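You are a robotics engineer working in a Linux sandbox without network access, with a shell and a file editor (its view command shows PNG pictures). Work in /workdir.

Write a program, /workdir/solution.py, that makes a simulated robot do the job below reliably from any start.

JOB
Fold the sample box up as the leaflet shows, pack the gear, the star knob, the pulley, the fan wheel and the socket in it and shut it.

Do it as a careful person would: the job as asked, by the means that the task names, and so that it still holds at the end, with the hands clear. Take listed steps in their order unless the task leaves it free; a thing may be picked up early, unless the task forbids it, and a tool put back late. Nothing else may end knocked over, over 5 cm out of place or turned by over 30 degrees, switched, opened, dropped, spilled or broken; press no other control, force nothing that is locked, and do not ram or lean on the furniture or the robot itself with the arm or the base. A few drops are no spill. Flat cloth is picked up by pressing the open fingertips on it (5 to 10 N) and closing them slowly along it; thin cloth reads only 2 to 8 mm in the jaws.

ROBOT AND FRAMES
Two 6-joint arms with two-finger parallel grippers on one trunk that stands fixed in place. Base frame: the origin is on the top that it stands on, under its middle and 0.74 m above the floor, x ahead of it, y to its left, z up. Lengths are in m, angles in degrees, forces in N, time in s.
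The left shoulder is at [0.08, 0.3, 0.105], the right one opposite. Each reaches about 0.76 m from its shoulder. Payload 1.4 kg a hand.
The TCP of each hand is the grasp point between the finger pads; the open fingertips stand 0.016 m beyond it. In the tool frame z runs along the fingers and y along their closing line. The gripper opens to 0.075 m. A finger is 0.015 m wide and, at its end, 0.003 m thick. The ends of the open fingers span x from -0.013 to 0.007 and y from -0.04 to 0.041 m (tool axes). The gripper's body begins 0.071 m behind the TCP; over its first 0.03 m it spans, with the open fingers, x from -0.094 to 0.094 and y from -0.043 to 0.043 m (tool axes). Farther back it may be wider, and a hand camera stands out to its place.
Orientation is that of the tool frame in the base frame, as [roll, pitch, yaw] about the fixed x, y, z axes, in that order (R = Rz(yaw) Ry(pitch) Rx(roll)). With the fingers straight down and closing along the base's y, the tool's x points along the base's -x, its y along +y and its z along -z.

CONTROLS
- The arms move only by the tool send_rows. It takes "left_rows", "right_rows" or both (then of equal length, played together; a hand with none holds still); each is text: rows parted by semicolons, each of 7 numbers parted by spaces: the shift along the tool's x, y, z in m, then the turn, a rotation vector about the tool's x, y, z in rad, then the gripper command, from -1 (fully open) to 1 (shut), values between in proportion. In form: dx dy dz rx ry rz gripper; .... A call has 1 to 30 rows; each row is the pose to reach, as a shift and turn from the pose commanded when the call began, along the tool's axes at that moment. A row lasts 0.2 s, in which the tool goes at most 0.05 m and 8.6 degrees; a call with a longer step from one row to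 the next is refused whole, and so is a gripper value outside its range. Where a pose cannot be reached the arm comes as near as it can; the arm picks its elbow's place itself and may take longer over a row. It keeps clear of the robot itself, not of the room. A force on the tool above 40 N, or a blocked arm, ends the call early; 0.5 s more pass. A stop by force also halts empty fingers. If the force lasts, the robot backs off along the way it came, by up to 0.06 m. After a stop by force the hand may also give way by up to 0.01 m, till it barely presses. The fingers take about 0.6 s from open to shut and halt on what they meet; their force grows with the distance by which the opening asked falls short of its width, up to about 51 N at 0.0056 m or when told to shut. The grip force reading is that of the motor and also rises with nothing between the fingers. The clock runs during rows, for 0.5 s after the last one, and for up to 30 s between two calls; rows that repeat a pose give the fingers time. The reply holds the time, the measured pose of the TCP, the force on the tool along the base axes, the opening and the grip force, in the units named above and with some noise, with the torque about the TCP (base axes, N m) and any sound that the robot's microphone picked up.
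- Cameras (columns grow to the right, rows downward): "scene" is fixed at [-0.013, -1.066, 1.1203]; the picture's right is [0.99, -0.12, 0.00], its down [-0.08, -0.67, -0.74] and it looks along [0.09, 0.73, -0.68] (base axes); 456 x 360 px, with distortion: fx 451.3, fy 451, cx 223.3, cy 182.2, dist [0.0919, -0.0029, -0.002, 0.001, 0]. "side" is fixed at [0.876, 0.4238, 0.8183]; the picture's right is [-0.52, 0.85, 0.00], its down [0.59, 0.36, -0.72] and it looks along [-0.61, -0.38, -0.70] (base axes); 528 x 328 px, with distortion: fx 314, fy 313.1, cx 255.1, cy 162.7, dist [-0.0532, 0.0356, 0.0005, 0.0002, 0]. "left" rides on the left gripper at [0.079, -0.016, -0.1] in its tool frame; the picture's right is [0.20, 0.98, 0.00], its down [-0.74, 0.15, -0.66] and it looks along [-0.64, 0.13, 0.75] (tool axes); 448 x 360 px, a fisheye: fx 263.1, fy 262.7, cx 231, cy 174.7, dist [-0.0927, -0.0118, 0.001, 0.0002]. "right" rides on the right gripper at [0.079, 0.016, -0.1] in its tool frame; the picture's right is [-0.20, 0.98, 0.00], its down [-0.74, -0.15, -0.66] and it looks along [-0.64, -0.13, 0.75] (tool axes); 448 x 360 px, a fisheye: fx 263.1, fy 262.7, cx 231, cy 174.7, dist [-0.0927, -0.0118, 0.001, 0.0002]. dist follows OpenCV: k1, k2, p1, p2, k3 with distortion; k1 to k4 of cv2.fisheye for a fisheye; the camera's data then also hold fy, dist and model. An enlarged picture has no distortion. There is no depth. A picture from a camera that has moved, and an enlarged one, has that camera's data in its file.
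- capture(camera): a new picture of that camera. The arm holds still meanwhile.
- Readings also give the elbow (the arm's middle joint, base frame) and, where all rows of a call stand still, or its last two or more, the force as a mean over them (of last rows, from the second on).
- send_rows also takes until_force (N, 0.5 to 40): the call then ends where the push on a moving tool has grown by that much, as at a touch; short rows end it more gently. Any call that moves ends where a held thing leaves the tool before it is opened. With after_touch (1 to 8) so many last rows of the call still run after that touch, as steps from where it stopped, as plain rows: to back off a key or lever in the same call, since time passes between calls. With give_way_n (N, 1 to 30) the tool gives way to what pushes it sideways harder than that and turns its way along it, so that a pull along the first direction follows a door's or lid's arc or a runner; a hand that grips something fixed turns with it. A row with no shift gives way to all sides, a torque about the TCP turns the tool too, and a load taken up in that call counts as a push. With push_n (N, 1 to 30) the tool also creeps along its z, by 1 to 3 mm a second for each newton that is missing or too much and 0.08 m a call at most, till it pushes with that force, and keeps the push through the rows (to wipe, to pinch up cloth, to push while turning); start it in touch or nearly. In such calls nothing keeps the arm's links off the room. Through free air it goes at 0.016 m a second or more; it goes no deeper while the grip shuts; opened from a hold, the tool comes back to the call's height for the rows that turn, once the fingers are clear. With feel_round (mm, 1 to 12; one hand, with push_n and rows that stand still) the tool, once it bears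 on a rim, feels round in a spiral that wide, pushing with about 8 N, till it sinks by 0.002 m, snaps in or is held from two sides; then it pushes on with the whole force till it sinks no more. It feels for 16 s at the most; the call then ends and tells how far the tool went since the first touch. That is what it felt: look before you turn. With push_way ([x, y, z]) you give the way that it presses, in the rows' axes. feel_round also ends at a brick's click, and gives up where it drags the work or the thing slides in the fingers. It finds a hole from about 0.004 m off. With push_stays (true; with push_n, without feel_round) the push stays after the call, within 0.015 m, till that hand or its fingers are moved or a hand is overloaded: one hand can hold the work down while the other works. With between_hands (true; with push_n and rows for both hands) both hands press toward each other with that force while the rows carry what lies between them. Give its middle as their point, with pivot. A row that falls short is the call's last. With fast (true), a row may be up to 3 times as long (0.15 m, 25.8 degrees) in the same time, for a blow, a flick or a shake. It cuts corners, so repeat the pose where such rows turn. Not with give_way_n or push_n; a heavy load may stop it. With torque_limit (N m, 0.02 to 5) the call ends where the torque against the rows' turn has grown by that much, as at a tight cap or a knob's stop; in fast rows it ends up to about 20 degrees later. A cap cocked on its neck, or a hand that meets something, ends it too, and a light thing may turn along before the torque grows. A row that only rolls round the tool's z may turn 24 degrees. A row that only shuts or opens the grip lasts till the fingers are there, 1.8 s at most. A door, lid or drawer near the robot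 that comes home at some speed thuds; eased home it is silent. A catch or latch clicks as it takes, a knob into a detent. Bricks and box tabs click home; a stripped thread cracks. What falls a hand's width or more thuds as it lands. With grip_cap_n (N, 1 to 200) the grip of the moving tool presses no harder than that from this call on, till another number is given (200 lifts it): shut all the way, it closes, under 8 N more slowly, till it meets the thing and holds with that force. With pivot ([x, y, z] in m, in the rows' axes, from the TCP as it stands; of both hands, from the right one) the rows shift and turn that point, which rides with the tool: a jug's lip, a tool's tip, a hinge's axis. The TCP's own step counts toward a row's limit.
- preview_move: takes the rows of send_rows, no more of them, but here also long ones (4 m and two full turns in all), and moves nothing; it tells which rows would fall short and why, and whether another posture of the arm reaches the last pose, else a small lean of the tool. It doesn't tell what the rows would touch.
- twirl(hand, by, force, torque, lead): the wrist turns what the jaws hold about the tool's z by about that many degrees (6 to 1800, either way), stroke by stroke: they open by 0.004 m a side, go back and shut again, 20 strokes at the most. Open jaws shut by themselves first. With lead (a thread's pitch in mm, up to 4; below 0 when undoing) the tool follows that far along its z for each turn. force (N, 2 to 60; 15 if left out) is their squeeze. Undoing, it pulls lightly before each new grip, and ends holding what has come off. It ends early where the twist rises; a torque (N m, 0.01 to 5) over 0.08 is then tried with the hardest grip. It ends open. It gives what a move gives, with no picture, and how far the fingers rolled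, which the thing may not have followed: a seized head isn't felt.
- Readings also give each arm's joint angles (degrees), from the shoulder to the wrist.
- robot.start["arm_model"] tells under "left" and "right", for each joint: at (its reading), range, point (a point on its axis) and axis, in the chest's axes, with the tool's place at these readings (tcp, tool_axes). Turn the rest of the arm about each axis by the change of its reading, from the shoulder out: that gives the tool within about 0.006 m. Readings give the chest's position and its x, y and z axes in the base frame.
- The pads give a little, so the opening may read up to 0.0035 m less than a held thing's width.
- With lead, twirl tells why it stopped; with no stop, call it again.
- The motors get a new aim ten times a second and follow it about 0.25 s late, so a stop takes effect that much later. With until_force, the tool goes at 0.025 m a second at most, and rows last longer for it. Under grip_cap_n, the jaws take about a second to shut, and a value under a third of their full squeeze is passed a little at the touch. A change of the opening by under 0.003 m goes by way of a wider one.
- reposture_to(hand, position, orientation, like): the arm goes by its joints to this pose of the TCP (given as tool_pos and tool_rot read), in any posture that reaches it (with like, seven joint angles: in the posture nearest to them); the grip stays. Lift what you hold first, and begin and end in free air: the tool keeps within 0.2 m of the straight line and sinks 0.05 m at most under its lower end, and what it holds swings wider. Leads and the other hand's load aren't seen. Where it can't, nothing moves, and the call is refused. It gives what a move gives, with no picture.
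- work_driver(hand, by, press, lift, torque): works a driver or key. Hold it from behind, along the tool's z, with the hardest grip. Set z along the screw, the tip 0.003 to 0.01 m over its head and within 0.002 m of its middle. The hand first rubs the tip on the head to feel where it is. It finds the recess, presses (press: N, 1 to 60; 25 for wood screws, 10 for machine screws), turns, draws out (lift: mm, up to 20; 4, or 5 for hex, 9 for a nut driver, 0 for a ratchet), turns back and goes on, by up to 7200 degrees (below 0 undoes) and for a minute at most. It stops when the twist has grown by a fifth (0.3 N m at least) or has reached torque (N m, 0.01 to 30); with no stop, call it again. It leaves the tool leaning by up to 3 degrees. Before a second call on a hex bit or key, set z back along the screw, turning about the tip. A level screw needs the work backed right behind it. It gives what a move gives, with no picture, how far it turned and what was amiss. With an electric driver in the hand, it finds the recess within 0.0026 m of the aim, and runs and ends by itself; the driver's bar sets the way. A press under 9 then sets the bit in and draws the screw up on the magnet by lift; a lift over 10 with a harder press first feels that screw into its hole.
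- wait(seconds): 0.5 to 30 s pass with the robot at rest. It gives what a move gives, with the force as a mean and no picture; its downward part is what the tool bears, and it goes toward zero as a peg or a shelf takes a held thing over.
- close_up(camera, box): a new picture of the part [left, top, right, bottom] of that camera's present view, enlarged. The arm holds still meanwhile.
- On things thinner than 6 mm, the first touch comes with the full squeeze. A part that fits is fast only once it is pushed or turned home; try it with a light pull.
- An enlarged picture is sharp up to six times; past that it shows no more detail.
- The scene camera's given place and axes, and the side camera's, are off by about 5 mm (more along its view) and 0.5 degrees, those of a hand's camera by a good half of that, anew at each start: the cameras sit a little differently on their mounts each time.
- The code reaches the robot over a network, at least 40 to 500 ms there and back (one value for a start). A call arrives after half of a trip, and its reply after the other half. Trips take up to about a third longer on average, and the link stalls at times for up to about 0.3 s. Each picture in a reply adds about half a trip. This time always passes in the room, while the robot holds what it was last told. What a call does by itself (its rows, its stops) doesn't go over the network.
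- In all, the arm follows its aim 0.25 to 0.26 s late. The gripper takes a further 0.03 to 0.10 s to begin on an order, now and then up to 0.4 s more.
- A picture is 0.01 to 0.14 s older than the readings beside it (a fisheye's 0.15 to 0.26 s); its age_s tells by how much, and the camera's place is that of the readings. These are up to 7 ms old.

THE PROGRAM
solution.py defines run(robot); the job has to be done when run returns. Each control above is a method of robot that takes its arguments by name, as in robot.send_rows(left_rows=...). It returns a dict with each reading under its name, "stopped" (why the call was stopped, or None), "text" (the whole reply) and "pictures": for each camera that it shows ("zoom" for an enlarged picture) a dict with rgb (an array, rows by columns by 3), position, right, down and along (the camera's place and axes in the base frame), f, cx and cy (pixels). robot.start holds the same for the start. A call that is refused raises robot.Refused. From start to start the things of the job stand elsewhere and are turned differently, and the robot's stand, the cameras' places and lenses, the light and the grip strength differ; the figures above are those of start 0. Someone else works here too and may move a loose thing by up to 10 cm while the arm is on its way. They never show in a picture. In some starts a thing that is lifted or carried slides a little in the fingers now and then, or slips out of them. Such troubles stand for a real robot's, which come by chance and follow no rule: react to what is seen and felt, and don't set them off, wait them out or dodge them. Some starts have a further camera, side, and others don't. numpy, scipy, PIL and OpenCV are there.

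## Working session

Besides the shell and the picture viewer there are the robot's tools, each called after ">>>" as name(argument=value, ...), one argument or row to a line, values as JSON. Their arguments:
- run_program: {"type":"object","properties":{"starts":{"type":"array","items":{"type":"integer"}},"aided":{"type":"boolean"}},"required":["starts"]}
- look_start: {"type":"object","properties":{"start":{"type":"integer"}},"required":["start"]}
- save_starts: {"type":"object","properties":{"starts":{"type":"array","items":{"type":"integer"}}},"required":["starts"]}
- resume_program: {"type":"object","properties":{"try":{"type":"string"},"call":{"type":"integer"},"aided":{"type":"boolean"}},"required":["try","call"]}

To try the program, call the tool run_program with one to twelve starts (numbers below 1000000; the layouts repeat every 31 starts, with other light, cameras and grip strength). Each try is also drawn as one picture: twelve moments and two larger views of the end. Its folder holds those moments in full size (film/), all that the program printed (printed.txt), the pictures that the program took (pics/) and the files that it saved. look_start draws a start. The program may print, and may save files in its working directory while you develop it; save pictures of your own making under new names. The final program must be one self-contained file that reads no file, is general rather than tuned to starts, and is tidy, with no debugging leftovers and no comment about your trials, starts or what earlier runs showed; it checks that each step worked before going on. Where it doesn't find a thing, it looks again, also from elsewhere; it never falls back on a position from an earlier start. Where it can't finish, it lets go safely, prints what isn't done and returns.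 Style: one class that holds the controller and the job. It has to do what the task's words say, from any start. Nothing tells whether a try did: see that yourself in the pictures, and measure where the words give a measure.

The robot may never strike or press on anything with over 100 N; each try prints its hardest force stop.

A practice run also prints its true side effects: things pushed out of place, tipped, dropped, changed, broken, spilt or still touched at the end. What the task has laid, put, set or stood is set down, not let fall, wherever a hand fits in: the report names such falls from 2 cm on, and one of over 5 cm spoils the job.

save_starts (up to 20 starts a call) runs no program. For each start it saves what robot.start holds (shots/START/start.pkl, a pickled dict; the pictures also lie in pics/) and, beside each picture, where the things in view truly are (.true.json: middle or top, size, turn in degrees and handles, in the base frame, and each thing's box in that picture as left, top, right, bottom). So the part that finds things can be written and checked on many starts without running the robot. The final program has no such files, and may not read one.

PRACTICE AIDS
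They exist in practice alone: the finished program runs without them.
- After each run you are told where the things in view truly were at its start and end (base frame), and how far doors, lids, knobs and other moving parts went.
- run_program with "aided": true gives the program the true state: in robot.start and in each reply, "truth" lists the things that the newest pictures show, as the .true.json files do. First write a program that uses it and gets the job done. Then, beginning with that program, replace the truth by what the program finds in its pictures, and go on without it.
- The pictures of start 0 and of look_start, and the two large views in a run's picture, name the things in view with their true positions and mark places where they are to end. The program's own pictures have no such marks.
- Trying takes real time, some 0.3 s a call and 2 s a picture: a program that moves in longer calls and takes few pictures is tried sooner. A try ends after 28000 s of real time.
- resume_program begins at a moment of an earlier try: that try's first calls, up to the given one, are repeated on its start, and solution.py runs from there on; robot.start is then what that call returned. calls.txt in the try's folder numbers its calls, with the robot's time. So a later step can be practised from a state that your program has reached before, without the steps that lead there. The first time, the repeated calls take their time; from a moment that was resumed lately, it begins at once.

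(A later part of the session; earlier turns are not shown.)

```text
truly, at the start (base frame, m): sample box middle [0.225, 0.017, 0.002], turned 64.0 degrees; gear middle [0.56, 0.23, 0.017], turned 137.0 degrees; sample box inside top [0.223, 0.018, 0.003], turned 64.0 degrees; star knob middle [0.502, 0.285, 0.017], turned 137.0 degrees; pulley middle [0.506, 0.174, 0.017], turned 137.0 degrees; fan wheel middle [0.448, 0.229, 0.017], turned 137.0 degrees; socket middle [0.453, 0.117, 0.017], turned 137.0 degrees; sample board middle [0.481, 0.205, 0.004], turned 137.0 degrees; sample box left front ear middle [0.269, -0.126, 0.002], turned to -0.0 degrees (shut 90.0, open 0.0); sample box right side middle [0.272, 0.115, 0.002], turned to 0.0 degrees (shut 90.0, open 0.0); sample box right front ear middle [0.364, 0.07, 0.002], turned to -0.0 degrees (shut 90.0, open 0.0); sample box inner wall middle [0.36, -0.049, 0.002], turned to 0.0 degrees (shut 90.0, open 0.0); sample box right back ear middle [0.184, 0.158, 0.002], turned to 0.0 degrees (shut 90.0, open 0.0); sample box wall top middle [0.337, -0.038, 0.002], turned to 0.0 degrees (shut 90.0, open 0.0); sample box front wall middle [0.314, -0.027, 0.002], turned to -0.0 degrees (shut 90.0, open 0.0); sample box left side middle [0.177, -0.081, 0.002], turned to 0.0 degrees (shut 90.0, open 0.0)
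truly, at the end (base frame, m): sample box middle [0.309, -0.025, 0.002], turned 0.0 degrees; gear middle [0.263, 0.008, 0.012], turned 134.0 degrees; sample box inside top [0.309, -0.024, 0.003], turned 0.0 degrees; pulley middle [0.261, -0.057, 0.012], turned 112.0 degrees; fan wheel middle [0.358, -0.055, 0.012], turned 149.0 degrees; socket middle [0.312, -0.022, 0.012], turned 148.0 degrees; sample board middle [0.481, 0.205, 0.004], turned 137.0 degrees; sample box wall top middle [0.309, -0.099, 0.047], turned to 89.5 degrees (shut 90.0, open 0.0); sample box front wall middle [0.309, -0.102, 0.024], turned to 89.3 degrees (shut 90.0, open 0.0); sample box right front ear middle [0.368, -0.099, 0.024], turned to 89.6 degrees (shut 90.0, open 0.0); sample box inner wall middle [0.309, -0.095, 0.024], turned to 89.6 degrees (shut 90.0, open 0.0); sample box lid flap middle [0.309, -0.091, 0.028], turned to 86.5 degrees (shut 90.0, open 0.0); sample box left front ear middle [0.251, -0.099, 0.024], turned to 89.6 degrees (shut 90.0, open 0.0); sample box back wall middle [0.31, 0.052, 0.024], turned to 87.2 degrees (shut 90.0, open 0.0); sample box right back ear middle [0.371, 0.048, 0.024], turned to 89.3 degrees (shut 90.0, open 0.0); sample box left back ear middle [0.248, 0.048, 0.024], turned to 89.3 degrees (shut 90.0, open 0.0)
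truly, parts that move: sample box left front ear turns from 90 (shut) to 0 (open) degrees: -0 at the start, -12.3 to 138.9 on the way, 89.6 at the end; sample box right side turns from 90 (shut) to 0 (open) degrees: 0 at the start, 0 to 141.8 on the way, 89.7 at the end; sample box right front ear turns from 90 (shut) to 0 (open) degrees: -0 at the start, -16 to 109.2 on the way, 89.6 at the end; sample box inner wall turns from 90 (shut) to 0 (open) degrees: 0 at the start, 0 to 108.6 on the way, 89.6 at the end; sample box right back ear turns from 90 (shut) to 0 (open) degrees: 0 at the start, -15.9 to 150.9 on the way, 89.3 at the end; sample box wall top turns from 90 (shut) to 0 (open) degrees: 0 at the start, 0 to 98 on the way, 89.5 at the end; sample box front wall turns from 90 (shut) to 0 (open) degrees: -0 at the start, -12.5 to 90.5 on the way, 89.3 at the end; sample box left side turns from 90 (shut) to 0 (open) degrees: 0 at the start, 0 to 140.3 on the way, 89.2 at the end
DONE after shut the lid

start 17: the program ran to its end; ended at 896 s after 615 calls; force stops 0; side effects: none; picture: runs/056_start17/film.png
truly, at the start (base frame, m): sample box middle [0.254, 0.078, 0.002], turned 36.0 degrees; gear middle [0.502, 0.227, 0.017], turned 60.0 degrees; sample box inside top [0.253, 0.079, 0.003], turned 36.0 degrees; star knob middle [0.542, 0.297, 0.017], turned 60.0 degrees; pulley middle [0.434, 0.266, 0.017], turned 60.0 degrees; fan wheel middle [0.474, 0.335, 0.017], turned 60.0 degrees; socket middle [0.366, 0.304, 0.017], turned 60.0 degrees; sample board middle [0.459, 0.297, 0.004], turned 60.0 degrees; sample box right back ear middle [0.283, 0.222, 0.002], turned to 0.0 degrees (shut 90.0, open 0.0); sample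 box right side middle [0.342, 0.142, 0.002], turned to 0.0 degrees (shut 90.0, open 0.0); sample box right lid wing middle [0.218, 0.294, 0.002], turned to 0.0 degrees (shut 90.0, open 0.0); sample box right front ear middle [0.402, 0.06, 0.002], turned to -0.0 degrees (shut 90.0, open 0.0); sample box back wall middle [0.195, 0.158, 0.002], turned to -0.0 degrees (shut 90.0, open 0.0); sample box inner wall middle [0.343, -0.044, 0.002], turned to 0.0 degrees (shut 90.0, open 0.0); sample box lid middle [0.14, 0.233, 0.002], turned to 0.0 degrees (shut 90.0, open 0.0); sample box wall top middle [0.328, -0.023, 0.002], turned to -0.0 degrees (shut 90.0, open 0.0)
truly, at the end (base frame, m): sample box middle [0.313, -0.036, 0.002], turned -3.0 degrees; gear middle [0.272, 0.001, 0.012], turned 93.0 degrees; sample box inside top [0.313, -0.034, 0.003], turned -3.0 degrees; star knob middle [0.361, -0.003, 0.012], turned 54.0 degrees; pulley middle [0.268, -0.06, 0.012], turned 8.0 degrees; fan wheel middle [0.361, -0.068, 0.012], turned 50.0 degrees; socket middle [0.313, -0.014, 0.012], turned 0.0 degrees; sample board middle [0.459, 0.297, 0.004], turned 60.0 degrees; sample box wall top middle [0.31, -0.109, 0.047], turned to 90.3 degrees (shut 90.0, open 0.0); sample box front wall middle [0.309, -0.112, 0.024], turned to 89.3 degrees (shut 90.0, open 0.0); sample box right front ear middle [0.368, -0.112, 0.024], turned to 89.6 degrees (shut 90.0, open 0.0); sample box inner wall middle [0.31, -0.105, 0.024], turned to 88.8 degrees (shut 90.0, open 0.0); sample box lid flap middle [0.31, -0.101, 0.026], turned to 85.8 degrees (shut 90.0, open 0.0); sample box left front ear middle [0.252, -0.106, 0.024], turned to 89.6 degrees (shut 90.0, open 0.0); sample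 box back wall middle [0.317, 0.042, 0.024], turned to 87.3 degrees (shut 90.0, open 0.0); sample box lid middle [0.314, -0.028, 0.045], turned to 93.7 degrees (shut 90.0, open 0.0)
truly, parts that move: sample box right back ear turns from 90 (shut) to 0 (open) degrees: 0 at the start, -11.8 to 155 on the way, 89.3 at the end; sample box right side turns from 90 (shut) to 0 (open) degrees: 0 at the start, 0 to 140.1 on the way, 89.2 at the end; sample box right lid wing turns from 90 (shut) to 0 (open) degrees: 0 at the start, 0 to 162.2 on the way, 93.6 at the end; sample box right front ear turns from 90 (shut) to 0 (open) degrees: -0 at the start, -11.8 to 129.3 on the way, 89.6 at the end; sample box back wall turns from 90 (shut) to 0 (open) degrees: -0 at the start, -0.4 to 90.7 on the way, 87.3 at the end; sample box inner wall turns from 90 (shut) to 0 (open) degrees: 0 at the start, 0 to 108.1 on the way, 88.8 at the end; sample box lid turns from 90 (shut) to 0 (open) degrees: 0 at the start, -0.3 to 93.7 on the way, 93.7 at the end; sample box wall top turns from 90 (shut) to 0 (open) degrees: -0 at the start, -0 to 98.6 on the way, 90.3 at the end
DONE after shut the lid

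start 19: the program ran to its end; ended at 1206 s after 667 calls; force stops 0; side effects: none; picture: runs/056_start19/film.png
truly, at the start (base frame, m): sample box middle [0.284, 0.092, 0.002], turned 53.0 degrees; gear middle [0.391, 0.469, 0.017], turned -141.0 degrees; sample box inside top [0.283, 0.093, 0.003], turned 53.0 degrees; star knob middle [0.329, 0.419, 0.017], turned -141.0 degrees; pulley middle [0.44, 0.409, 0.017], turned -141.0 degrees; fan wheel middle [0.378, 0.358, 0.017], turned -141.0 degrees; socket middle [0.489, 0.348, 0.017], turned -141.0 degrees; sample board middle [0.405, 0.388, 0.004], turned -141.0 degrees; sample box right side middle [0.35, 0.18, 0.002], turned to 0.0 degrees (shut 90.0, open 0.0); sample box right back ear middle [0.271, 0.239, 0.002], turned to 0.0 degrees (shut 90.0, open 0.0); sample box right front ear middle [0.431, 0.118, 0.002], turned to -0.0 degrees (shut 90.0, open 0.0); sample box right lid wing middle [0.187, 0.289, 0.002], turned to 0.0 degrees (shut 90.0, open 0.0); sample box back wall middle [0.205, 0.152, 0.002], turned to -0.0 degrees (shut 90.0, open 0.0); sample box left front ear middle [0.3, -0.056, 0.002], turned to -0.0 degrees (shut 90.0, open 0.0); sample box front wall middle [0.364, 0.033, 0.002], turned to -0.0 degrees (shut 90.0, open 0.0); sample box wall top middle [0.384, 0.017, 0.002], turned to -0.0 degrees (shut 90.0, open 0.0)
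truly, at the end (base frame, m): sample box middle [0.311, -0.016, 0.002], turned 1.0 degrees; gear middle [0.265, 0.017, 0.012], turned -140.0 degrees; sample box inside top [0.311, -0.015, 0.003], turned 1.0 degrees; star knob middle [0.359, 0.019, 0.012], turned -150.0 degrees; pulley middle [0.265, -0.045, 0.012], turned -144.0 degrees; fan wheel middle [0.362, -0.046, 0.012], turned -136.0 degrees; socket middle [0.314, -0.016, 0.012], turned -151.0 degrees; sample board middle [0.405, 0.388, 0.004], turned -141.0 degrees; sample box wall top middle [0.312, -0.09, 0.047], turned to 91.1 degrees (shut 90.0, open 0.0); sample box front wall middle [0.312, -0.093, 0.024], turned to 89.3 degrees (shut 90.0, open 0.0); sample box inner wall middle [0.312, -0.086, 0.024], turned to 88.0 degrees (shut 90.0, open 0.0); sample box right front ear middle [0.37, -0.089, 0.024], turned to 89.6 degrees (shut 90.0, open 0.0); sample box lid flap middle [0.312, -0.082, 0.026], turned to 85.7 degrees (shut 90.0, open 0.0); sample box left front ear middle [0.254, -0.091, 0.024], turned to 89.6 degrees (shut 90.0, open 0.0); sample box back wall middle [0.31, 0.061, 0.024], turned to 87.2 degrees (shut 90.0, open 0.0); sample box right back ear middle [0.371, 0.058, 0.024], turned to 89.4 degrees (shut 90.0, open 0.0)
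truly, parts that move: sample box right side turns from 90 (shut) to 0 (open) degrees: 0 at the start, 0 to 136 on the way, 89.8 at the end; sample box right back ear turns from 90 (shut) to 0 (open) degrees: 0 at the start, -3.2 to 157.9 on the way, 89.4 at the end; sample box right front ear turns from 90 (shut) to 0 (open) degrees: -0 at the start, -3.2 to 143.3 on the way, 89.6 at the end; sample box right lid wing turns from 90 (shut) to 0 (open) degrees: 0 at the start, 0 to 156.2 on the way, 91.1 at the end; sample box back wall turns from 90 (shut) to 0 (open) degrees: -0 at the start, -0.3 to 90.7 on the way, 87.2 at the end; sample box left front ear turns from 90 (shut) to 0 (open) degrees: -0 at the start, -18.6 to 140.5 on the way, 89.6 at the end; sample box front wall turns from 90 (shut) to 0 (open) degrees: -0 at the start, -0 to 92.1 on the way, 89.3 at the end; sample box wall top turns from 90 (shut) to 0 (open) degrees: -0 at the start, -0 to 103 on the way, 91.1 at the end
DONE after shut the lid
```

```bash
cd /workdir; cp -r src src_v5; cat devbot.py; for s in 23; do echo == $s; cat runs/056_start$s/dev.txt | cut -c1-220 | tail -30; tail -8 runs/056_start$s/calls.txt | cut -c1-300; done
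```

```text
import os
os.environ.setdefault('OMP_NUM_THREADS','1');os.environ.setdefault('OPENBLAS_NUM_THREADS','1')
import sys,pickle,time,json,traceback
sys.path.insert(0,'/workdir')
from core import *
import core
cv2.setNumThreads(1)
np.set_printoptions(formatter={'float_kind':lambda v:'%.0f'%v if abs(v)>=20 else '%.1f'%v},linewidth=200)
def short(n): return ''.join(w[0] for w in n.split())
def slim(r): return {k:v for k,v in r.items() if k not in('pictures','truth','text','arm_model')}
def true_box(T,folds):
    "box pose (or None) and the folds that the truth T (dict by name) tells"
    T={k[11:]:t for k,t in T.items() if k.startswith('sample box')}
    ang={k:t['now'] for k,t in T.items() if 'now' in t}
    if '' not in T: return None,ang
    f={**folds,**ang};tilt=T['']['tilt'] if T['']['tilt']>2 and f['back wall']>10 and T['']['centre'][2]>.005 else 0.
    P=panel_poses({**f,'floor':tilt});A=[apply(P['floor'],(0,0,1.5))[:2]];B=[T['']['centre'][:2]];y0=T['']['yaw'];ang['floor']=tilt
    if tilt>20 and f['lid']<5: ang['back wall']=tilt;ang['lid']=0.
    for k in('left side','right side','front wall','back wall'):
        if k in T: A.append(apply(P['floor'],PANELS[k].hinge)[:2]);B.append(T[k]['pivot'][:2])
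    A=np.array(A);B=np.array(B)*1e3
    x=least_squares(lambda x:np.r_[((A@spin(2,np.radians(x[2]))[:2,:2].T+x[:2]-B)/.3).ravel(),(x[2]-y0)/.3],[*B[0],y0]).x
    if T['']['tilt']>1 and not tilt: ang['TILT']=T['']['tilt']
    return flat_pose(*x),ang
def errs(box,folds,tb,ang,least=3):
    o=''
    if tb is not None: D=inv(tb)@box;o='box %s %.1f '%(D[:2,3],bearing(D[:,0]))
    return o+' '.join('%s%+d'%(short(k),folds[k]-v) for k,v in ang.items() if k in folds and abs(folds[k]-v)>least)
class Stop(Exception): pass
class Dev(BoxPacker):
    cheat=False;quiet=True;notepics=True;until=None;tmax=1e9
    def __init__(s,robot,prev=None,n=None):
        s.n=0;s.log=[];s.looks=[];s.truth={};s.fresh={};s.seen={};s.t0=time.time();s.c0=time.process_time()
        if prev:
            s.robot=robot;L=pickle.load(open(f'/workdir/runs/{prev}/log.pkl','rb'));s.restore([l for l in L['calls'] if l['n']==n][0]['state']);s.n=n
            for h in HANDS:
                A=s.arms[h];q=inverse(A,s.aim[h].pose);T=forward(A,inverse(NOMINAL[h],s.commanded[h]))
                if apart(forward(A,q+give(A,q,s.aim[h].force)),T)[0]>2: s.aim[h]=Way(T,s.reading[h+'_width']*1e3);print('aim reset',h)
        else:
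            BoxPacker.__init__(s,robot);s.seen={t['name']:t for t in robot.start.get('truth') or []}
            s.log.append(dict(n=0,control='start',r=slim(robot.start),truth=robot.start.get('truth'),pics={c:{k:v for k,v in p.items() if k!='rgb'} for c,p in robot.start['pictures'].items()}))
    def state(s):
        d={k:v for k,v in s.__dict__.items() if k not in('robot','log','looks','t0','c0','lenses','reading','fresh','seen','cheat','notepics','until','tmax')}
        return pickle.dumps(d|dict(reading=slim(s.reading),lenses={c:{**p,'rgb':p['rgb'].shape} for c,p in s.lenses.items()}))
    def restore(s,state):
        s.__dict__.update(pickle.loads(state));s.lenses={c:{**p,'rgb':np.broadcast_to(np.uint8(0),p['rgb'])} for c,p in s.lenses.items()}
    def snap(s):
        if s.log: s.log[-1]['state']=s.state()
    def call(s,control,**a):
        if s.log and 'state' not in s.log[-1]: s.snap()
        if s.reading['time']>s.tmax: raise Stop
        r=BoxPacker.call(s,control,**a);s.n+=1
        s.fresh={t['name']:t for t in r.get('truth') or []}
        if control in('capture','close_up'): s.seen.update(s.fresh)
        s.log.append(dict(n=s.n,control=control,camera=a.get('camera'),r=slim(s.reading),truth=r.get('truth') if control in('capture','close_up') else None,pics={c:{k:v for k,v in p.items() if k!='rgb'} for c,p in (r.get('pictures') or {}).items()}))
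        for t in r['text'].split('\n'):
            if not t.startswith(('left_','right_','time','chest','left joints','right joints','stops so far')) and t.strip() and (control in('send_rows','wait') or 'command' in t or 'heard' in t or 'force' in t): print('  >>',s.n,t[:160])
        return r
    def save(s): s.snap();pickle.dump(dict(calls=s.log,looks=s.looks),open('log.pkl','wb'));print('end n %d t %.0f real %.0f cpu %.0f'%(s.n,s.reading['time'],time.time()-s.t0,time.process_time()-s.c0))
    def mark(s,t):
        s.last=t;s.snap();print('== MARK',s.n,t,'t=%.0f cpu=%.0f'%(s.reading['time'],time.process_time()-s.c0))
        if t==s.until: raise Stop
    def changes(s,T):
        tb,ang=true_box(T,{**s.folds,**s.truth});ch={k:v for k,v in ang.items() if abs(v-s.truth.get(k,0))>1.5};s.truth.update(ch);o=''
        if tb is not None and s.box is not None:
            D=inv(s.box)@tb
            if apart(D,np.eye(4))[0]>2.5 or apart(D,np.eye(4))[1]>1.5: o='moved %s %.0f '%(D[:2,3],bearing(D[:,0]))
        return tb,ang,o+' '.join('%s=%d'%(short(k),v) for k,v in sorted(ch.items()))
    def look(s,*a,**k):
        rec=dict(n=s.n,state=s.state(),a=a,k=k);s.looks.append(rec);s.seen={};before=s.box;c=time.process_time();fail=None
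        try:
            if s.cheat: s.share=s.understand(s.box_views(),a[0] if a else ())
            else: BoxPacker.look(s,*a,**k)
        except Trouble as e: fail=e
        now,s.box=s.box,before;tb,ang,o=s.changes(s.seen);s.box=now;rec.update(last=s.n,box=tb,folds=ang)
        print(s.n,'look',o,'| err',errs(s.box,s.folds,tb,ang),'share %.2f cpu %.1f'%(getattr(s,'share',0),time.process_time()-c))
        if s.cheat:
            if tb is not None: s.box=tb
            s.folds.update({k:v for k,v in ang.items() if k in PANELS})
        if fail: raise fail
    def understand(s,*a,**k):
        s.share=BoxPacker.understand(s,*a,**k);return s.share
    def survey(s):
        BoxPacker.survey(s);tb,ang,_=s.changes(s.seen);T=s.seen
        print('survey',errs(s.box,s.folds,tb,ang),'edge %.0f %.0f'%(bearing(s.outward),s.edge),'at',s.box[:2,3],'%.0f'%bearing(s.box[:,0]),s.fixed)
        print('  offsets',*((np.degrees(s.arms[h].offsets),s.arms[h].foot[:3,3]-FOOT[h]) for h in HANDS))
        if 'sample board' in T: print('  board',s.board.mean(0)-np.array(T['sample board']['centre'][:2])*1e3,s.part_errs())
        s.mark('survey')
    def part_errs(s,names=None):
        return ' '.join('%s %s'%(short(k),p.place[:2]-np.array(s.seen[k]['centre'][:2])*1e3)+(' yaw %.0f'%((p.yaw-s.seen[k]['yaw']+90)%180-90) if k=='socket' else '') for k,p in s.parts.items() if k in s.seen and (not names or k in names))
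    def spot_part(s,name,views,middle,radius):
        r=BoxPacker.spot_part(s,name,views,middle,radius);t=s.seen.get(name)
        print(s.n,'spot',name,r,s.part_errs([name]),t and ('in box %s z %s tilt %s'%(apply(inv(s.box),np.array(t['centre'])*1e3)[:2],t['foot_top_z'],t['tilt'])));return r
    def note(s,txt,hand=None,pic=True):
        o=''
        if hand:
            T=s.tip(hand);o='%s at %s lag %s F %s w %.1f '%(hand[0],T[:3,3],s.aimed(hand).pose[:3,3]-T[:3,3],np.array(s.reading[hand+'_ft_force'])@s.box[:3,:3],s.width(hand))
            if pic and s.notepics:
                c=s.fixed[-1];p=s.lenses[c];size=np.array(p['rgb'].shape[1::-1]);uv=pixels(View(p,s.mounts[c],*[None]*4),s.corners())
                half=size/2*np.clip(((np.ptp(uv,axis=0)+14)/size).max(),1/6,1);mid=np.clip((uv.min(0)+uv.max(0))/2,half,size-half)
                s.call('close_up',camera=c,box=[int(round(n)) for n in(*mid-half,*mid+half)]);o+=s.changes(s.fresh)[2]
        print(s.n,txt,o)
    def take_up(s,plan):
        w,h=plan.work,plan.hold
        print('  plan %s m%.2f: %s %s'%(' '.join(map(short,plan.result)),plan.merit,w.hand[0],w.choice),'| %s %s %s'%(h.hand[0],h.choice,h.ways[1].pose[:2,3]) if h else '')
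        BoxPacker.take_up(s,plan)
        if s.holder: print('  holder',s.holder[0],'z %.1f'%s.tip(s.holder)[2,3],'lean %.0f'%np.degrees(np.arccos(-s.tip(s.holder)[2,2])),'F',np.array(s.reading[s.holder+'_ft_force']))
    def go(s,first=0):
        out=sys.stdout
        if s.quiet: sys.stdout=open('dev.txt','w',buffering=1)
        s.end='?'
        try:
            if s.board is None: s.survey()
            for stage in s.stages()[first:]: s.work_through(*stage)
            s.end='DONE';s.back_off()
            s.with_both(s.park)
        except Stop: s.end='stopped'
        except Trouble as e: s.end='TROUBLE %s'%e
        except Exception as e: traceback.print_exc(file=sys.stdout);s.end='CRASH %r'%e
        finally: print(s.end);s.save();sys.stdout=out;print(s.end,'after',getattr(s,'last',None))
def why(s,options,scenes,n=6):
    out=[]
    for o in options:
        q=inverse(s.arms[o.hand],s.box@np.array([w.pose for w in o.ways]))
        sc=[s.comfort(o.hand,q[k:k+1],o.ways[k].width,scenes[min(k,len(scenes)-1)])[0] for k in range(len(q))];k=int(np.argmin(sc))
        b=ball_centres(s.arms[o.hand],q[k]);low=b[:,2]-RADII
        out.append((min(sc),o.hand,o.choice,'way',k,np.degrees(q[k]).round(),'post %.0f low %.0f hand %.0f'%((np.hypot(b[:,0],b[:,1])-RADII-np.where(low<120,55,30)).min(),low.min(),hand_gap((s.box@o.ways[k].pose)[None],o.ways[k].width,scenes[min(k,len(scenes)-1)])[0]),np.round(sc,1)))
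    for x in sorted(out,key=lambda x:-x[0])[:n]: print('     ',*x[1:])
== 23
42 calibration 20 [2.5 1.5 2.0 1.3 1.8 2.0 2.7 2.4 1.0 0.8 0.9 1.3 0.6 3.9 1.3 2.1 2.2 5.5 2.2 3.8 1.8 0.6] prior 4.8 2.1 
  >> 43 right hand out of reach, approached as far as the arm can: row 22 (row 22: the arm would meet the other arm; short by 0.042 m and 3.0 degrees)
TROUBLE the right arm was stopped: out of reach
end n 43 t 96 real 272 cpu 10
36 78.8 s send_rows
37 79.2 s capture
38 83.1 s send_rows
39 83.5 s close_up
40 84.1 s capture
41 84.7 s close_up
42 85.3 s capture
43 96.0 s send_rows
```

```bash
cd /workdir; for s in 23 30 0 108 118 6 8 10 13 16 17 19; do echo == $s; cat runs/056_start$s/printed.txt | cut -c1-200 | head -20; done
```

```text
== 23
TROUBLE the right arm was stopped: out of reach after None
== 30
TROUBLE could not fold the left lid wing after lift the lid flap
== 0
TROUBLE could not roll the inner wall home after raise the front wall
== 108
DONE after shut the lid
== 118
DONE after shut the lid
== 6
DONE after shut the lid
== 8
DONE after shut the lid
== 10
DONE after shut the lid
== 13
TROUBLE could not fold the right front ear after fold the left side
== 16
DONE after shut the lid
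== 17
DONE after shut the lid
== 19
DONE after shut the lid
```

```bash
cd /workdir; grep -v "station.*does" runs/056_start13/dev.txt | cut -c1-200 | sed -n 1,90p
```

```text
42 calibration 20 [3.2 1.9 1.4 2.3 2.6 2.7 1.5 0.9 2.1 36 1.4 1.9 1.8 1.5 1.0 1.3 1.6 1.7 3.3 3.1] prior 3.9 1.4 
survey box [0.4 -1.1] -0.2  edge -45 327 at [232 62] 43 ['scene', 'side']
  offsets (array([-0.0, 0.4, -0.1, 0.9, -0.2, -0.5]), array([4.4, -0.2, -1.8])) (array([0.1, 0.0, 0.7, 3.3, 0.4, -1.0]), array([17.2, 1.7, -5.1]))
  board [-3.9 -5.4] g [-1.3 -4.6] sk [-5.8 -5.5] p [-11.3 -11.9] fw [-6.2 -7.0] s [-3.5 -4.4] yaw -10
== MARK 46 survey t=79 cpu=9
  plan rs m1.00: l (-1, 0, 28) 
50 look  | err box [-0.5 -2.0] -0.1  share 0.86 cpu 0.1
55 nip 64.5 62.9 11.1 
60 nip 65.2 55.7 6.6 
65 look moved [-0.1 2.6] -0 rs=22 | err box [-0.4 -2.0] 0.2 rs-3 share 0.86 cpu 0.2
  plan rs rfe rbe m1.00: l (-1, 12, 0, 0) | r (135, 15, 95) [-40 0.0]
70 look  | err box [0.9 -1.9] 0.4  share 0.63 cpu 0.2
75 look  | err box [0.4 -1.7] 0.4 rs+3 share 0.57 cpu 0.1
  holder r z -0.9 lean 15 F [-2.3 -0.9 17.8]
83 over l at [60 0.3 24] lag [-1.3 -0.3 0.0] F [4.5 0.3 7.8] w 0.0 rbe=-8 rfe=-8 rs=138
88 look rbe=0 rfe=0 rs=83 | err box [0.7 -1.8] 0.1 rs+20 rbe-5 rfe-5 share 0.67 cpu 0.2
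== MARK 88 fold the right side t=149 cpu=10
  plan ls m1.00: l (1, 0, 28) 
94 look  | err box [0.9 -1.9] 0.1 rs+20 share 0.66 cpu 0.1
99 nip 66.2 63.8 9.7 
104 nip 67.6 58.5 5.9 
109 look moved [0.3 2.6] 0 ls=22 | err box [0.0 -1.9] 0.1 ls-3 rs+20 share 0.57 cpu 0.2
  plan ls lfe lbe m0.78: r (1, 12, 18, -22) | l (135, 15, 0) [40 30]
113 look  | err box [-0.2 -1.9] 0.1 rs+19 rbe-5 rfe-6 share 0.51 cpu 0.1
131 look  | err box [-0.5 -1.8] 0.0 rs+18 rbe-5 rfe-7 share 0.51 cpu 0.7
137 over r at [-58 -23 24] lag [-1.0 1.3 -0.4] F [-0.9 0.5 -0.4] w 0.3 moved [17.5 5.0] 3 
153 look moved [17.5 5.0] 3  | err box [-0.4 -2.0] 0.1 ls-5 rbe-5 rs+17 rfe-7 share 0.53 cpu 1.4
  plan ls lfe lbe m0.68: r (1, 24, 18, -22) | l (135, 15, 0) [40 0.0]
157 look  | err box [-0.6 -2.0] 0.1 rs+16 rbe-5 rfe-6 share 0.58 cpu 0.1
175 look  | err box [-0.7 -1.9] 0.1 rs+15 ls-4 rbe-5 rfe-6 share 0.53 cpu 0.9
180 over r at [-57 -23 23] lag [-0.6 1.3 0.9] F [-1.9 0.7 -0.2] w 0.3 moved [16.6 3.9] 3 
191 look moved [16.6 4.0] 3  | err box [0.5 -1.4] 0.2 rbe-5 share 0.61 cpu 0.8
  plan ls lfe lbe m0.72: r (1, 24, 18, -22) | l (135, 15, 0) [40 0.0]
196 look  | err box [0.1 -1.6] 0.3 rbe-3 share 0.67 cpu 0.2
201 look  | err box [-0.3 -1.7] 0.1 rs+3 rbe-3 share 0.55 cpu 0.1
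  holder l z 1.5 lean 15 F [1.0 1.0 23]
206 over r at [-62 -23 22] lag [3.0 1.3 1.6] F [-9.4 -2.4 7.8] w 0.3 lbe=-13 lfe=-13 ls=141
211 look lbe=-4 lfe=-4 ls=84 | err box [-0.5 -1.8] 0.2 rs+3 rbe-3 share 0.63 cpu 0.2
== MARK 211 fold the left side t=332 cpu=17
  plan  m1.00: r ('left side', 0, 1, 0) 
217 look  | err box [-0.6 -1.5] 0.3 rbe-3 share 0.61 cpu 0.1
220 pinch r at [-90 0.8 23] lag [-1.3 -0.9 0.0] F [3.4 0.3 2.8] w 2.5 moved [-2.7 1.6] -0 ls=90
226 look moved [-3.1 2.0] 0 ls=84 | err box [-0.6 -0.8] 0.0  share 0.55 cpu 0.1
  plan rfe m0.69: l (180, 0.5, 28, -15) | r (225, 15, 95) [-45 35]
230 look  | err box [-0.4 -0.8] -0.0  share 0.55 cpu 0.1
248 look  | err box [-0.8 -0.9] 0.1  share 0.60 cpu 0.9
251 over l at [58 -48 17.1] lag [-3.9 -6.5 2.4] F [0.1 -3.7 0.2] w 0.0 moved [-39 21] -8 rfe=1
262 look moved [-41 20] -9  | err box [-0.4 -1.3] -0.2 rfe-3 share 0.63 cpu 0.9
  plan  m1.00: r ('left side', 0, 1, 0) 
267 look  | err box [-0.3 -1.1] -0.1 rfe-3 share 0.51 cpu 0.1
270 pinch r at [-91 -0.2 23] lag [-0.6 0.1 0.4] F [-1.8 -0.2 0.6] w 2.2 moved [-4.0 1.1] -0 ls=89
276 look moved [-4.5 2.0] 0 ls=84 | err box [-0.7 -1.4] -0.1 rfe-3 share 0.55 cpu 0.2
  plan rfe m0.69: l (180, 0.5, 28, -15) | r (225, 15, 95) [-45 35]
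280 look  | err box [-0.5 -0.9] -0.1  share 0.55 cpu 0.1
298 look  | err box [-0.7 -1.2] -0.1 rfe-3 rs+3 share 0.60 cpu 0.9
301 over l at [58 -49 17.5] lag [-4.3 -5.6 1.9] F [-0.8 -7.6 0.0] w 0.0 moved [-40 17.5] -9 
312 look moved [-42 17.1] -9  | err box [-0.1 -1.5] -0.0 rfe-3 share 0.60 cpu 0.8
  plan  m1.01: r ('left side', 0, -1, 0) 
317 look  | err box [-0.3 -1.4] -0.0 rfe-3 share 0.58 cpu 0.1
321 pinch r at [-91 0.2 23] lag [-0.5 -0.2 0.5] F [1.7 1.5 1.4] w 2.3 moved [-4.4 1.1] -0 ls=89
327 look moved [-5.0 1.3] -0 ls=84 | err box [-0.3 -1.3] 0.0 rfe-3 share 0.53 cpu 0.2
  plan rfe m0.64: l (180, 0.5, 28, -15) | r (225, 15, 95) [-45 35]
331 look  | err box [-0.2 -1.0] -0.0 lfe-3 share 0.54 cpu 0.1
349 look  | err box [-0.4 -1.2] -0.0 rfe-3 rs+3 lfe-3 share 0.61 cpu 0.8
352 over l at [59 -48 17.7] lag [-4.7 -6.3 1.6] F [-0.5 -6.3 -0.7] w 0.0 moved [-40 16.7] -9 
363 look moved [-41 16.0] -9  | err box [-0.4 -1.1] -0.2 rfe-3 lfe-3 share 0.64 cpu 0.7
  plan  m1.11: r ('left side', 0, -1, 0) 
368 look  | err box [-0.8 -1.5] -0.2 rfe-3 lfe-3 share 0.57 cpu 0.1
372 pinch r at [-90 -0.3 24] lag [-0.9 0.4 -0.6] F [1.6 1.3 3.1] w 2.6 moved [-3.6 1.2] -0 ls=89
378 look moved [-6.0 0.9] -0 ls=84 | err box [-0.4 -1.3] 0.1 lfe-3 rfe-3 share 0.52 cpu 0.2
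  plan rfe m0.65: l (180, 0.5, 28, -15) | r (225, 15, 95) [-45 35]
382 look  | err box [-0.3 -1.0] -0.1 lfe-3 share 0.54 cpu 0.1
400 look  | err box [-0.6 -0.8] 0.1 rfe-3 lfe-4 share 0.61 cpu 0.9
403 over l at [59 -48 17.6] lag [-4.5 -6.2 1.7] F [0.4 -7.8 0.0] w 0.0 moved [-39 17.5] -9 
414 look moved [-42 16.8] -9  | err box [-0.3 -1.4] 0.1 rfe-3 lfe-4 share 0.64 cpu 0.9
  plan  m1.07: r ('left side', 0, 1, 0) 
419 look  | err box [-0.2 -1.6] 0.1 lfe-3 share 0.50 cpu 0.1
422 pinch r at [-90 0.7 24] lag [-1.4 -0.7 -0.2] F [1.3 1.4 1.3] w 2.5 moved [-2.8 1.8] 0 ls=89
428 look moved [-5.0 1.9] -0 ls=84 | err box [-0.5 -1.3] 0.0 lfe-4 rfe-3 share 0.55 cpu 0.2
  plan rfe m0.77: l (180, 0.5, 28, -15) | r (225, 15, 95) [-45 35]
432 look  | err box [-0.3 -1.0] -0.0 lfe-4 share 0.55 cpu 0.1
450 look  | err box [-0.6 -1.0] 0.1 rfe-3 lfe-4 share 0.60 cpu 1.0
453 over l at [58 -48 17.3] lag [-4.0 -6.3 2.0] F [-0.4 -3.0 -0.5] w 0.0 moved [-40 17.6] -8 
464 look moved [-42 17.5] -9  | err box [-0.1 -1.5] -0.1 rfe-3 lfe-4 share 0.61 cpu 0.9
  plan  m1.16: r ('left side', 0, -1, 0) 
469 look  | err box [-0.2 -1.8] -0.1 rfe-3 lfe-4 share 0.58 cpu 0.2
473 pinch r at [-90 0.1 23] lag [-1.2 -0.1 0.4] F [-0.4 -0.4 -0.5] w 2.4 moved [-4.1 1.7] -0 ls=90
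479 look moved [-5.1 1.5] -0 ls=84 | err box [-0.4 -1.1] 0.2 lfe-4 rfe-3 share 0.52 cpu 0.2
  plan rfe m0.79: l (180, 0.5, 18, -15) | r (225, 15, 95) [-45 35]
483 look  | err box [-0.3 -0.8] 0.1 lfe-5 share 0.54 cpu 0.1
```

```bash
cd /workdir; grep -v "station.*does" runs/056_start0/dev.txt | cut -c1-200 | sed -n '/fold the left side t/,$p' | sed -n 1,110p
```

```text
== MARK 162 fold the left side t=264 cpu=16
  plan  m1.00: l ('right side', 0, -1, 0) 
168 look  | err box [-0.9 0.3] 0.2 ls+3 share 0.89 cpu 0.2
172 pinch l at [89 -0.5 23] lag [-0.2 0.4 0.5] F [-1.2 4.5 0.1] w 2.1 rs=89
178 look moved [4.1 -0.6] -0 rs=83 | err box [-1.0 0.7] 0.1  share 0.91 cpu 0.1
  plan rfe m0.46: l (150, 0, 28, -15) | r (90, 30, 0) [-45 55]
183 look  | err box [-1.3 0.6] 0.1 ls+4 share 0.79 cpu 0.1
188 look  | err box [-0.8 -5.1] 0.1  share 0.71 cpu 0.2
  holder r z 0.7 lean 30 F [-1.3 1.2 17.4]
190 over l at [59 -69 22] lag [-6.0 12.4 -2.3] F [0.8 -7.9 2.6] w 0.1 moved [0.8 5.1] -0 rfe=119 rs=92
195 look moved [0.8 5.1] -0 rfe=67 rs=83 | err box [-0.7 -5.4] 0.1 rfe+3 share 0.75 cpu 0.2
== MARK 195 fold the right front ear t=320 cpu=30
  plan lfe m1.00: r (60, 0.5, 28, 0) | l (180, 15, -95) [45 55]
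201 look moved [0.6 5.2] -0  | err box [-1.1 0.7] 0.0 ls-3 share 0.76 cpu 0.2
206 look  | err box [-0.7 0.7] 0.1 ls+3 share 0.81 cpu 0.1
  holder l z 0.0 lean 14 F [-2.7 1.3 21]
208 over r at [-59 -50 17.0] lag [2.7 -2.1 0.5] F [2.0 -1.7 0.2] w 0.0 lfe=141 ls=80
213 look lfe=80 | err box [-0.8 0.7] 0.1 rs-3 ls+4 share 0.78 cpu 0.2
== MARK 213 fold the left front ear t=354 cpu=33
  plan wt iw m0.73: r (-1, 40, 0) | l (180, 30, -95) [0.0 50]
219 look  | err box [-0.8 0.6] 0.1 rs-3 ls+4 share 0.70 cpu 0.2
224 look  | err box [-1.0 0.6] 0.1 rs-3 ls+4 share 0.77 cpu 0.1
  holder l z -2.1 lean 29 F [-4.0 2.8 18.6]
227 bend r at [6.5 -117 12.0] lag [-6.5 0.3 -3.4] F [-1.3 -4.5 4.9] w 10.1 fw=5 iw=8 lfe=84 wt=102
231 look fw=1 iw=1 lfe=80 ls=82 wt=51 | err box [-0.9 0.6] 0.1 rs-4 ls+4 share 0.82 cpu 0.2
== MARK 231 crease the inner wall t=377 cpu=34
  plan fw m0.80: r (-1, 30, 0) | l stay [0.2 51]
235 look  | err box [-1.0 0.7] 0.1 rs-3 ls+4 share 0.67 cpu 0.1
  holder l z -1.8 lean 29 F [-3.5 3.5 18.7]
238 lift r at [-0.7 -79 34] lag [0.7 0.4 5.6] F [0.2 -9.5 0.5] w 0.1 fw=92 lfe=101 rfe=103 rs=74 wt=46
242 look fw=44 lfe=80 ls=80 | err box [-0.7 1.1] -0.0 wt+4 rs+5 ls+4 share 0.72 cpu 0.3
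== MARK 242 raise the front wall t=388 cpu=35
  plan ls rs lfe rfe fw wt iw m0.80: r (-1, 30, 0) | l stay [-0.3 51]
246 look rfe=71 | err box [-0.6 0.9] 0.1 wt+4 rfe-4 share 0.72 cpu 0.1
  holder l z -1.8 lean 29 F [-3.1 2.4 18.5]
250 upright r at [0.5 -71 52] lag [-0.5 -0.6 -0.3] F [-1.4 0.3 2.2] w 33.1 fw=87 lfe=99 rfe=105 wt=62
252 roll r at [0.7 -67 50] lag [-0.7 -3.3 -2.0] F [1.2 -2.6 3.1] w 33.1 fw=92 iw=3 lfe=105 rfe=112 rs=79 wt=66
254 roll r at [0.4 -68 49] lag [-0.4 -2.0 -5.0] F [-1.8 -3.9 14.8] w 33.1 iw=12 rs=82
256 roll r at [1.2 -69 41] lag [-1.2 -1.1 -0.3] F [-1.7 0.5 4.4] w 33.1 lfe=95 rfe=90 rs=91 wt=96
258 roll r at [1.0 -70 37] lag [-1.0 -0.2 -1.3] F [-0.6 -0.1 9.5] w 32.8 iw=20 wt=99
260 roll r at [1.3 -67 32] lag [-1.3 -3.0 -0.5] F [0.0 0.1 7.6] w 33.1 iw=27 lfe=92
262 roll r at [0.8 -63 27] lag [-0.8 -4.3 -0.1] F [0.5 -0.1 6.6] w 33.0 iw=31
264 down r at [0.7 -62 9.0] lag [-0.7 -0.4 -0.4] F [-5.9 1.1 0.0] w 46.5 fw=82 iw=41 lfe=89 ls=88 wt=78
266 shut r at [0.7 -67 8.4] lag [-0.7 -4.6 0.1] F [-1.5 2.9 1.8] w 36.2 iw=124 rs=87 wt=0
268 eased r at [0.8 -67 8.4] lag [-0.8 -4.1 0.2] F [-2.6 3.0 0.1] w 38.0 iw=111 wt=14
270 dragged r at [-0.5 -67 2.4] lag [0.5 -5.0 4.2] F [-0.8 0.5 12.8] w 36.6 iw=105 rs=89 wt=28
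275 shut r at [0.6 -71 7.5] lag [-0.6 -1.0 1.0] F [2.0 2.4 0.8] w 33.0 moved [0.5 -5.2] -0 fw=85 iw=131 wt=0
277 eased r at [0.2 -71 7.2] lag [-0.2 -0.7 1.3] F [0.3 0.8 -0.1] w 34.8 moved [0.1 -5.6] -0 iw=119 wt=13
279 dragged r at [-0.8 -69 2.9] lag [0.8 -2.0 3.7] F [2.6 -1.4 9.5] w 34.9 moved [-0.0 -5.7] -0 
284 shut r at [-0.6 -71 6.7] lag [0.6 -0.3 1.8] F [4.5 1.1 0.6] w 32.7 moved [-0.2 -6.1] -0 iw=132 wt=0
286 eased r at [-0.7 -71 6.5] lag [0.7 -0.3 2.0] F [5.0 -0.0 0.7] w 33.5 moved [-0.2 -6.1] -0 iw=126 wt=6
288 dragged r at [-2.0 -70 2.1] lag [2.0 -1.9 4.4] F [0.8 -2.1 18.8] w 33.5 moved [-0.2 -6.1] -0 
294 press r at [-7.7 -77 33] lag [7.7 4.6 16.1] F [0.9 -0.1 -7.6] w 34.7 moved [-4.8 -17.2] -1 T=9 bw=2 fw=83 wt=3
298 press r at [14.6 -75 32] lag [20 2.8 17.3] F [-2.1 -2.0 -5.8] w 35.2 moved [14.7 -15.3] 1 fw=81 wt=-1
302 press r at [-22 -78 40] lag [-12.6 6.2 9.1] F [5.0 -3.6 -1.9] w 36.4 moved [-17.0 -18.3] -4 T=11 fw=77 lfe=92 rs=91
309 look moved [-9.7 -8.2] -3 bw=0 fw=50 iw=77 lfe=82 ls=84 rs=82 wt=12 | err box [-1.3 -0.1] 0.2 iw-32 wt+28 rs-3 share 0.63 cpu 0.6
roll the inner wall home: the tabs have not clicked home
  plan  m1.00: r ('left side', 0, 1, 0) 
315 look rfe=81 | err box [-1.2 1.0] -0.0 iw-29 fw-3 wt+28 rfe-13 share 0.73 cpu 0.1
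318 pinch r at [-91 0.7 24] lag [-0.3 -0.9 -0.7] F [1.8 -0.1 0.8] w 2.4 moved [-3.5 -0.8] 0 lfe=87 ls=90
324 look moved [-3.9 -3.1] -0 lfe=82 ls=84 | err box [-0.9 1.7] 0.1 iw-30 fw-5 wt+31 rfe-13 share 0.67 cpu 0.1
  plan ls rs lfe rfe fw wt iw m0.80: r (-1, 30, 0) | l (180, 30, -50) [0.0 50]
329 look l=3 | err box [-0.9 0.8] 0.1 ls+3 iw-33 l-3 rfe-12 share 0.74 cpu 0.1
340 look  | err box [-0.7 2.2] 0.1 wt+33 iw-30 fw-6 rfe-12 rs-3 share 0.51 cpu 0.4
  holder l z -1.5 lean 29 F [-4.0 1.9 23]
343 upright r at [2.5 -73 49] lag [-2.5 1.0 2.3] F [3.2 -2.9 -0.7] w 33.3 fw=84 lfe=88 rfe=88 rs=79 wt=21
345 roll r at [2.3 -71 47] lag [-2.3 0.1 1.3] F [-1.1 -1.2 0.7] w 33.3 moved [0.9 -2.4] -0 rfe=90 wt=25
347 roll r at [2.3 -68 43] lag [-2.3 -1.2 1.3] F [-1.1 -0.5 1.2] w 32.6 moved [0.9 -2.4] -0 iw=86 rfe=88 rs=82 wt=28
349 roll r at [2.0 -70 38] lag [-2.0 -0.6 2.0] F [3.0 0.0 1.8] w 32.6 fw=86 iw=92 wt=33
351 roll r at [1.1 -69 33] lag [-1.1 -1.5 2.1] F [-0.4 -0.3 2.5] w 32.6 iw=95 rs=85 wt=37
353 roll r at [-0.3 -67 29] lag [0.3 -3.4 2.4] F [-1.6 -0.1 1.1] w 33.1 iw=97
355 roll r at [-1.2 -65 25] lag [1.2 -2.3 2.0] F [0.4 -0.7 3.1] w 33.1 moved [1.0 -2.3] -0 fw=88 iw=99 wt=40
357 down r at [0.3 -65 9.9] lag [-0.3 2.7 -1.4] F [2.5 0.2 2.9] w 33.2 moved [1.0 -2.3] -0 iw=102
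359 shut r at [0.6 -76 7.5] lag [-0.6 4.7 1.1] F [-2.4 -2.1 -0.1] w 8.3 moved [0.9 -2.8] -0 fw=90 iw=122 rs=87 wt=56
361 eased r at [0.7 -76 7.7] lag [-0.7 4.7 0.9] F [-1.6 -1.9 0.0] w 9.0 moved [0.9 -2.8] -0 iw=120 wt=59
363 dragged r at [-0.3 -76 3.4] lag [0.3 4.5 3.1] F [0.5 -1.3 18.4] w 8.8 moved [0.9 -2.8] -0 
368 shut r at [1.0 -76 8.6] lag [-1.0 4.8 -0.1] F [-0.0 -1.6 0.9] w 8.5 moved [1.1 -3.2] -0 iw=122 wt=57
370 eased r at [0.9 -76 8.5] lag [-0.9 4.8 0.0] F [-0.8 -1.8 1.5] w 9.2 moved [1.1 -3.2] -0 iw=119 wt=59
372 dragged r at [0.0 -76 3.7] lag [-0.0 4.7 2.8] F [-0.6 -2.0 14.9] w 9.7 moved [1.2 -3.4] -0 
377 shut r at [1.3 -77 8.1] lag [-1.3 5.1 0.4] F [4.4 -3.1 2.6] w 8.2 moved [1.2 -3.4] -0 iw=122 wt=56
379 eased r at [1.4 -77 8.1] lag [-1.4 5.1 0.5] F [3.6 -2.4 2.1] w 8.8 moved [1.2 -3.4] -0 iw=120 wt=59
381 dragged r at [-0.2 -77 2.9] lag [0.2 5.0 3.7] F [-1.0 -3.2 22] w 8.9 moved [1.2 -3.4] -0 wt=60
387 press r at [-2.5 -79 46] lag [2.5 6.5 3.7] F [-1.0 -2.3 24] w 5.6 moved [1.2 -6.4] -1 iw=127 wt=32
  >> 389 stopped in row 5 (right hand): the held thing left the tool; the commanded pose is now the measured one
393 press r at [19.4 -70 32] lag [15.6 -2.5 18.0] F [-2.7 1.2 -0.2] w 0.1 moved [12.7 -7.2] 4 fw=48 iw=77 lfe=82 rfe=80 wt=22
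397 press r at [-49 -69 34] lag [13.6 -3.4 15.1] F [-1.7 0.7 -1.2] w 0.1 moved [12.6 -7.2] 4 rs=82
403 look moved [9.7 -3.9] 4  | err box [-0.9 -1.1] 0.3 iw-29 wt+26 ls+3 share 0.67 cpu 0.7
roll the inner wall home: the tabs have not clicked home
  plan ls rs lfe rfe fw wt iw m0.83: r (-1, 30, 0) | l (180, 30, -50) [0.0 50]
409 look  | err box [-0.8 -0.7] 0.5 ls+3 l-3 iw-28 rfe-11 share 0.73 cpu 0.1
427 look  | err box [-0.5 0.5] 0.1 wt+26 iw-25 fw-3 rfe-11 ls+4 share 0.69 cpu 1.0
431 upright r at [1.1 -69 52] lag [-1.1 -2.6 -0.4] F [-1.8 3.1 -1.4] w 33.0 moved [0.5 32] -1 
433 roll r at [0.9 -68 47] lag [-0.9 -2.9 1.2] F [-0.4 -1.4 -0.2] w 33.0 moved [0.5 32] -1 iw=84 wt=28
435 roll r at [0.6 -65 47] lag [-0.6 -4.2 -3.1] F [0.4 -2.7 7.3] w 33.0 moved [0.5 32] -1 fw=51 iw=86 lfe=84 ls=86 rfe=84 rs=86 wt=32
437 roll r at [0.6 -64 46] lag [-0.6 -6.1 -5.9] F [0.4 -2.2 15.2] w 33.0 moved [0.6 32] -1 fw=52 iw=87 lfe=87 ls=90 rfe=87 rs=90 wt=35
439 roll r at [0.2 -64 45] lag [-0.2 -6.5 -9.3] F [-4.0 -1.3 25] w 32.9 moved [0.6 32] -1 
449 look moved [-0.7 34] -1 fw=51 iw=77 lfe=82 ls=84 rfe=81 rs=82 wt=25 | err box [-0.8 1.1] 0.3 iw-24 wt+19 fw-3 rfe-13 ls+4 rs-3 share 0.58 cpu 0.9
roll the inner wall home: the inner wall is caught on the ears
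  plan  m1.04: l ('right side', 0, -1, 0) 
454 look  | err box [-1.0 -1.0] 0.3 rfe-13 iw-21 wt+19 ls+3 share 0.70 cpu 0.1
457 pinch l at [89 5.9 19.6] lag [3.7 -5.9 3.8] F [0.2 -0.1 0.3] w 2.6 rfe=86 rs=89
463 look moved [5.0 0.6] 0 rfe=81 rs=82 | err box [-0.8 -2.5] 0.7 rfe-12 iw-21 wt+19 share 0.70 cpu 0.1
  plan ls rs lfe rfe fw wt iw m0.76: r (-1, 30, 0) | l (135, 30, -95) [0.0 50]
467 look moved [0.8 2.5] -1  | err box [-0.8 -0.4] 0.7 ls+3 iw-22 l-3 rfe-13 share 0.62 cpu 0.1
485 look  | err box [-1.0 0.6] 0.4 wt+22 iw-19 fw-3 rs-3 rfe-13 l-3 share 0.70 cpu 1.0
489 upright r at [-1.2 -68 51] lag [1.2 -3.7 0.2] F [-0.5 -0.6 -1.9] w 33.0 moved [1.3 32] -1 
491 roll r at [-0.5 -68 47] lag [0.5 -2.8 0.6] F [-0.3 -0.3 -0.5] w 33.0 moved [1.0 32] -1 iw=83 wt=28
493 roll r at [-0.4 -64 47] lag [0.4 -5.7 -3.1] F [0.8 -2.7 7.3] w 33.0 moved [1.0 32] -1 fw=53 iw=85 lfe=85 rfe=86 rs=85 wt=32
495 roll r at [-0.2 -64 46] lag [0.2 -6.6 -5.9] F [-3.2 -2.0 12.0] w 33.0 moved [1.0 32] -1 iw=87 lfe=87 ls=90 rs=90 wt=35
497 roll r at [-0.9 -63 46] lag [0.9 -7.5 -10.2] F [-2.4 -1.3 25] w 33.2 moved [1.0 32] -1 rfe=87
```

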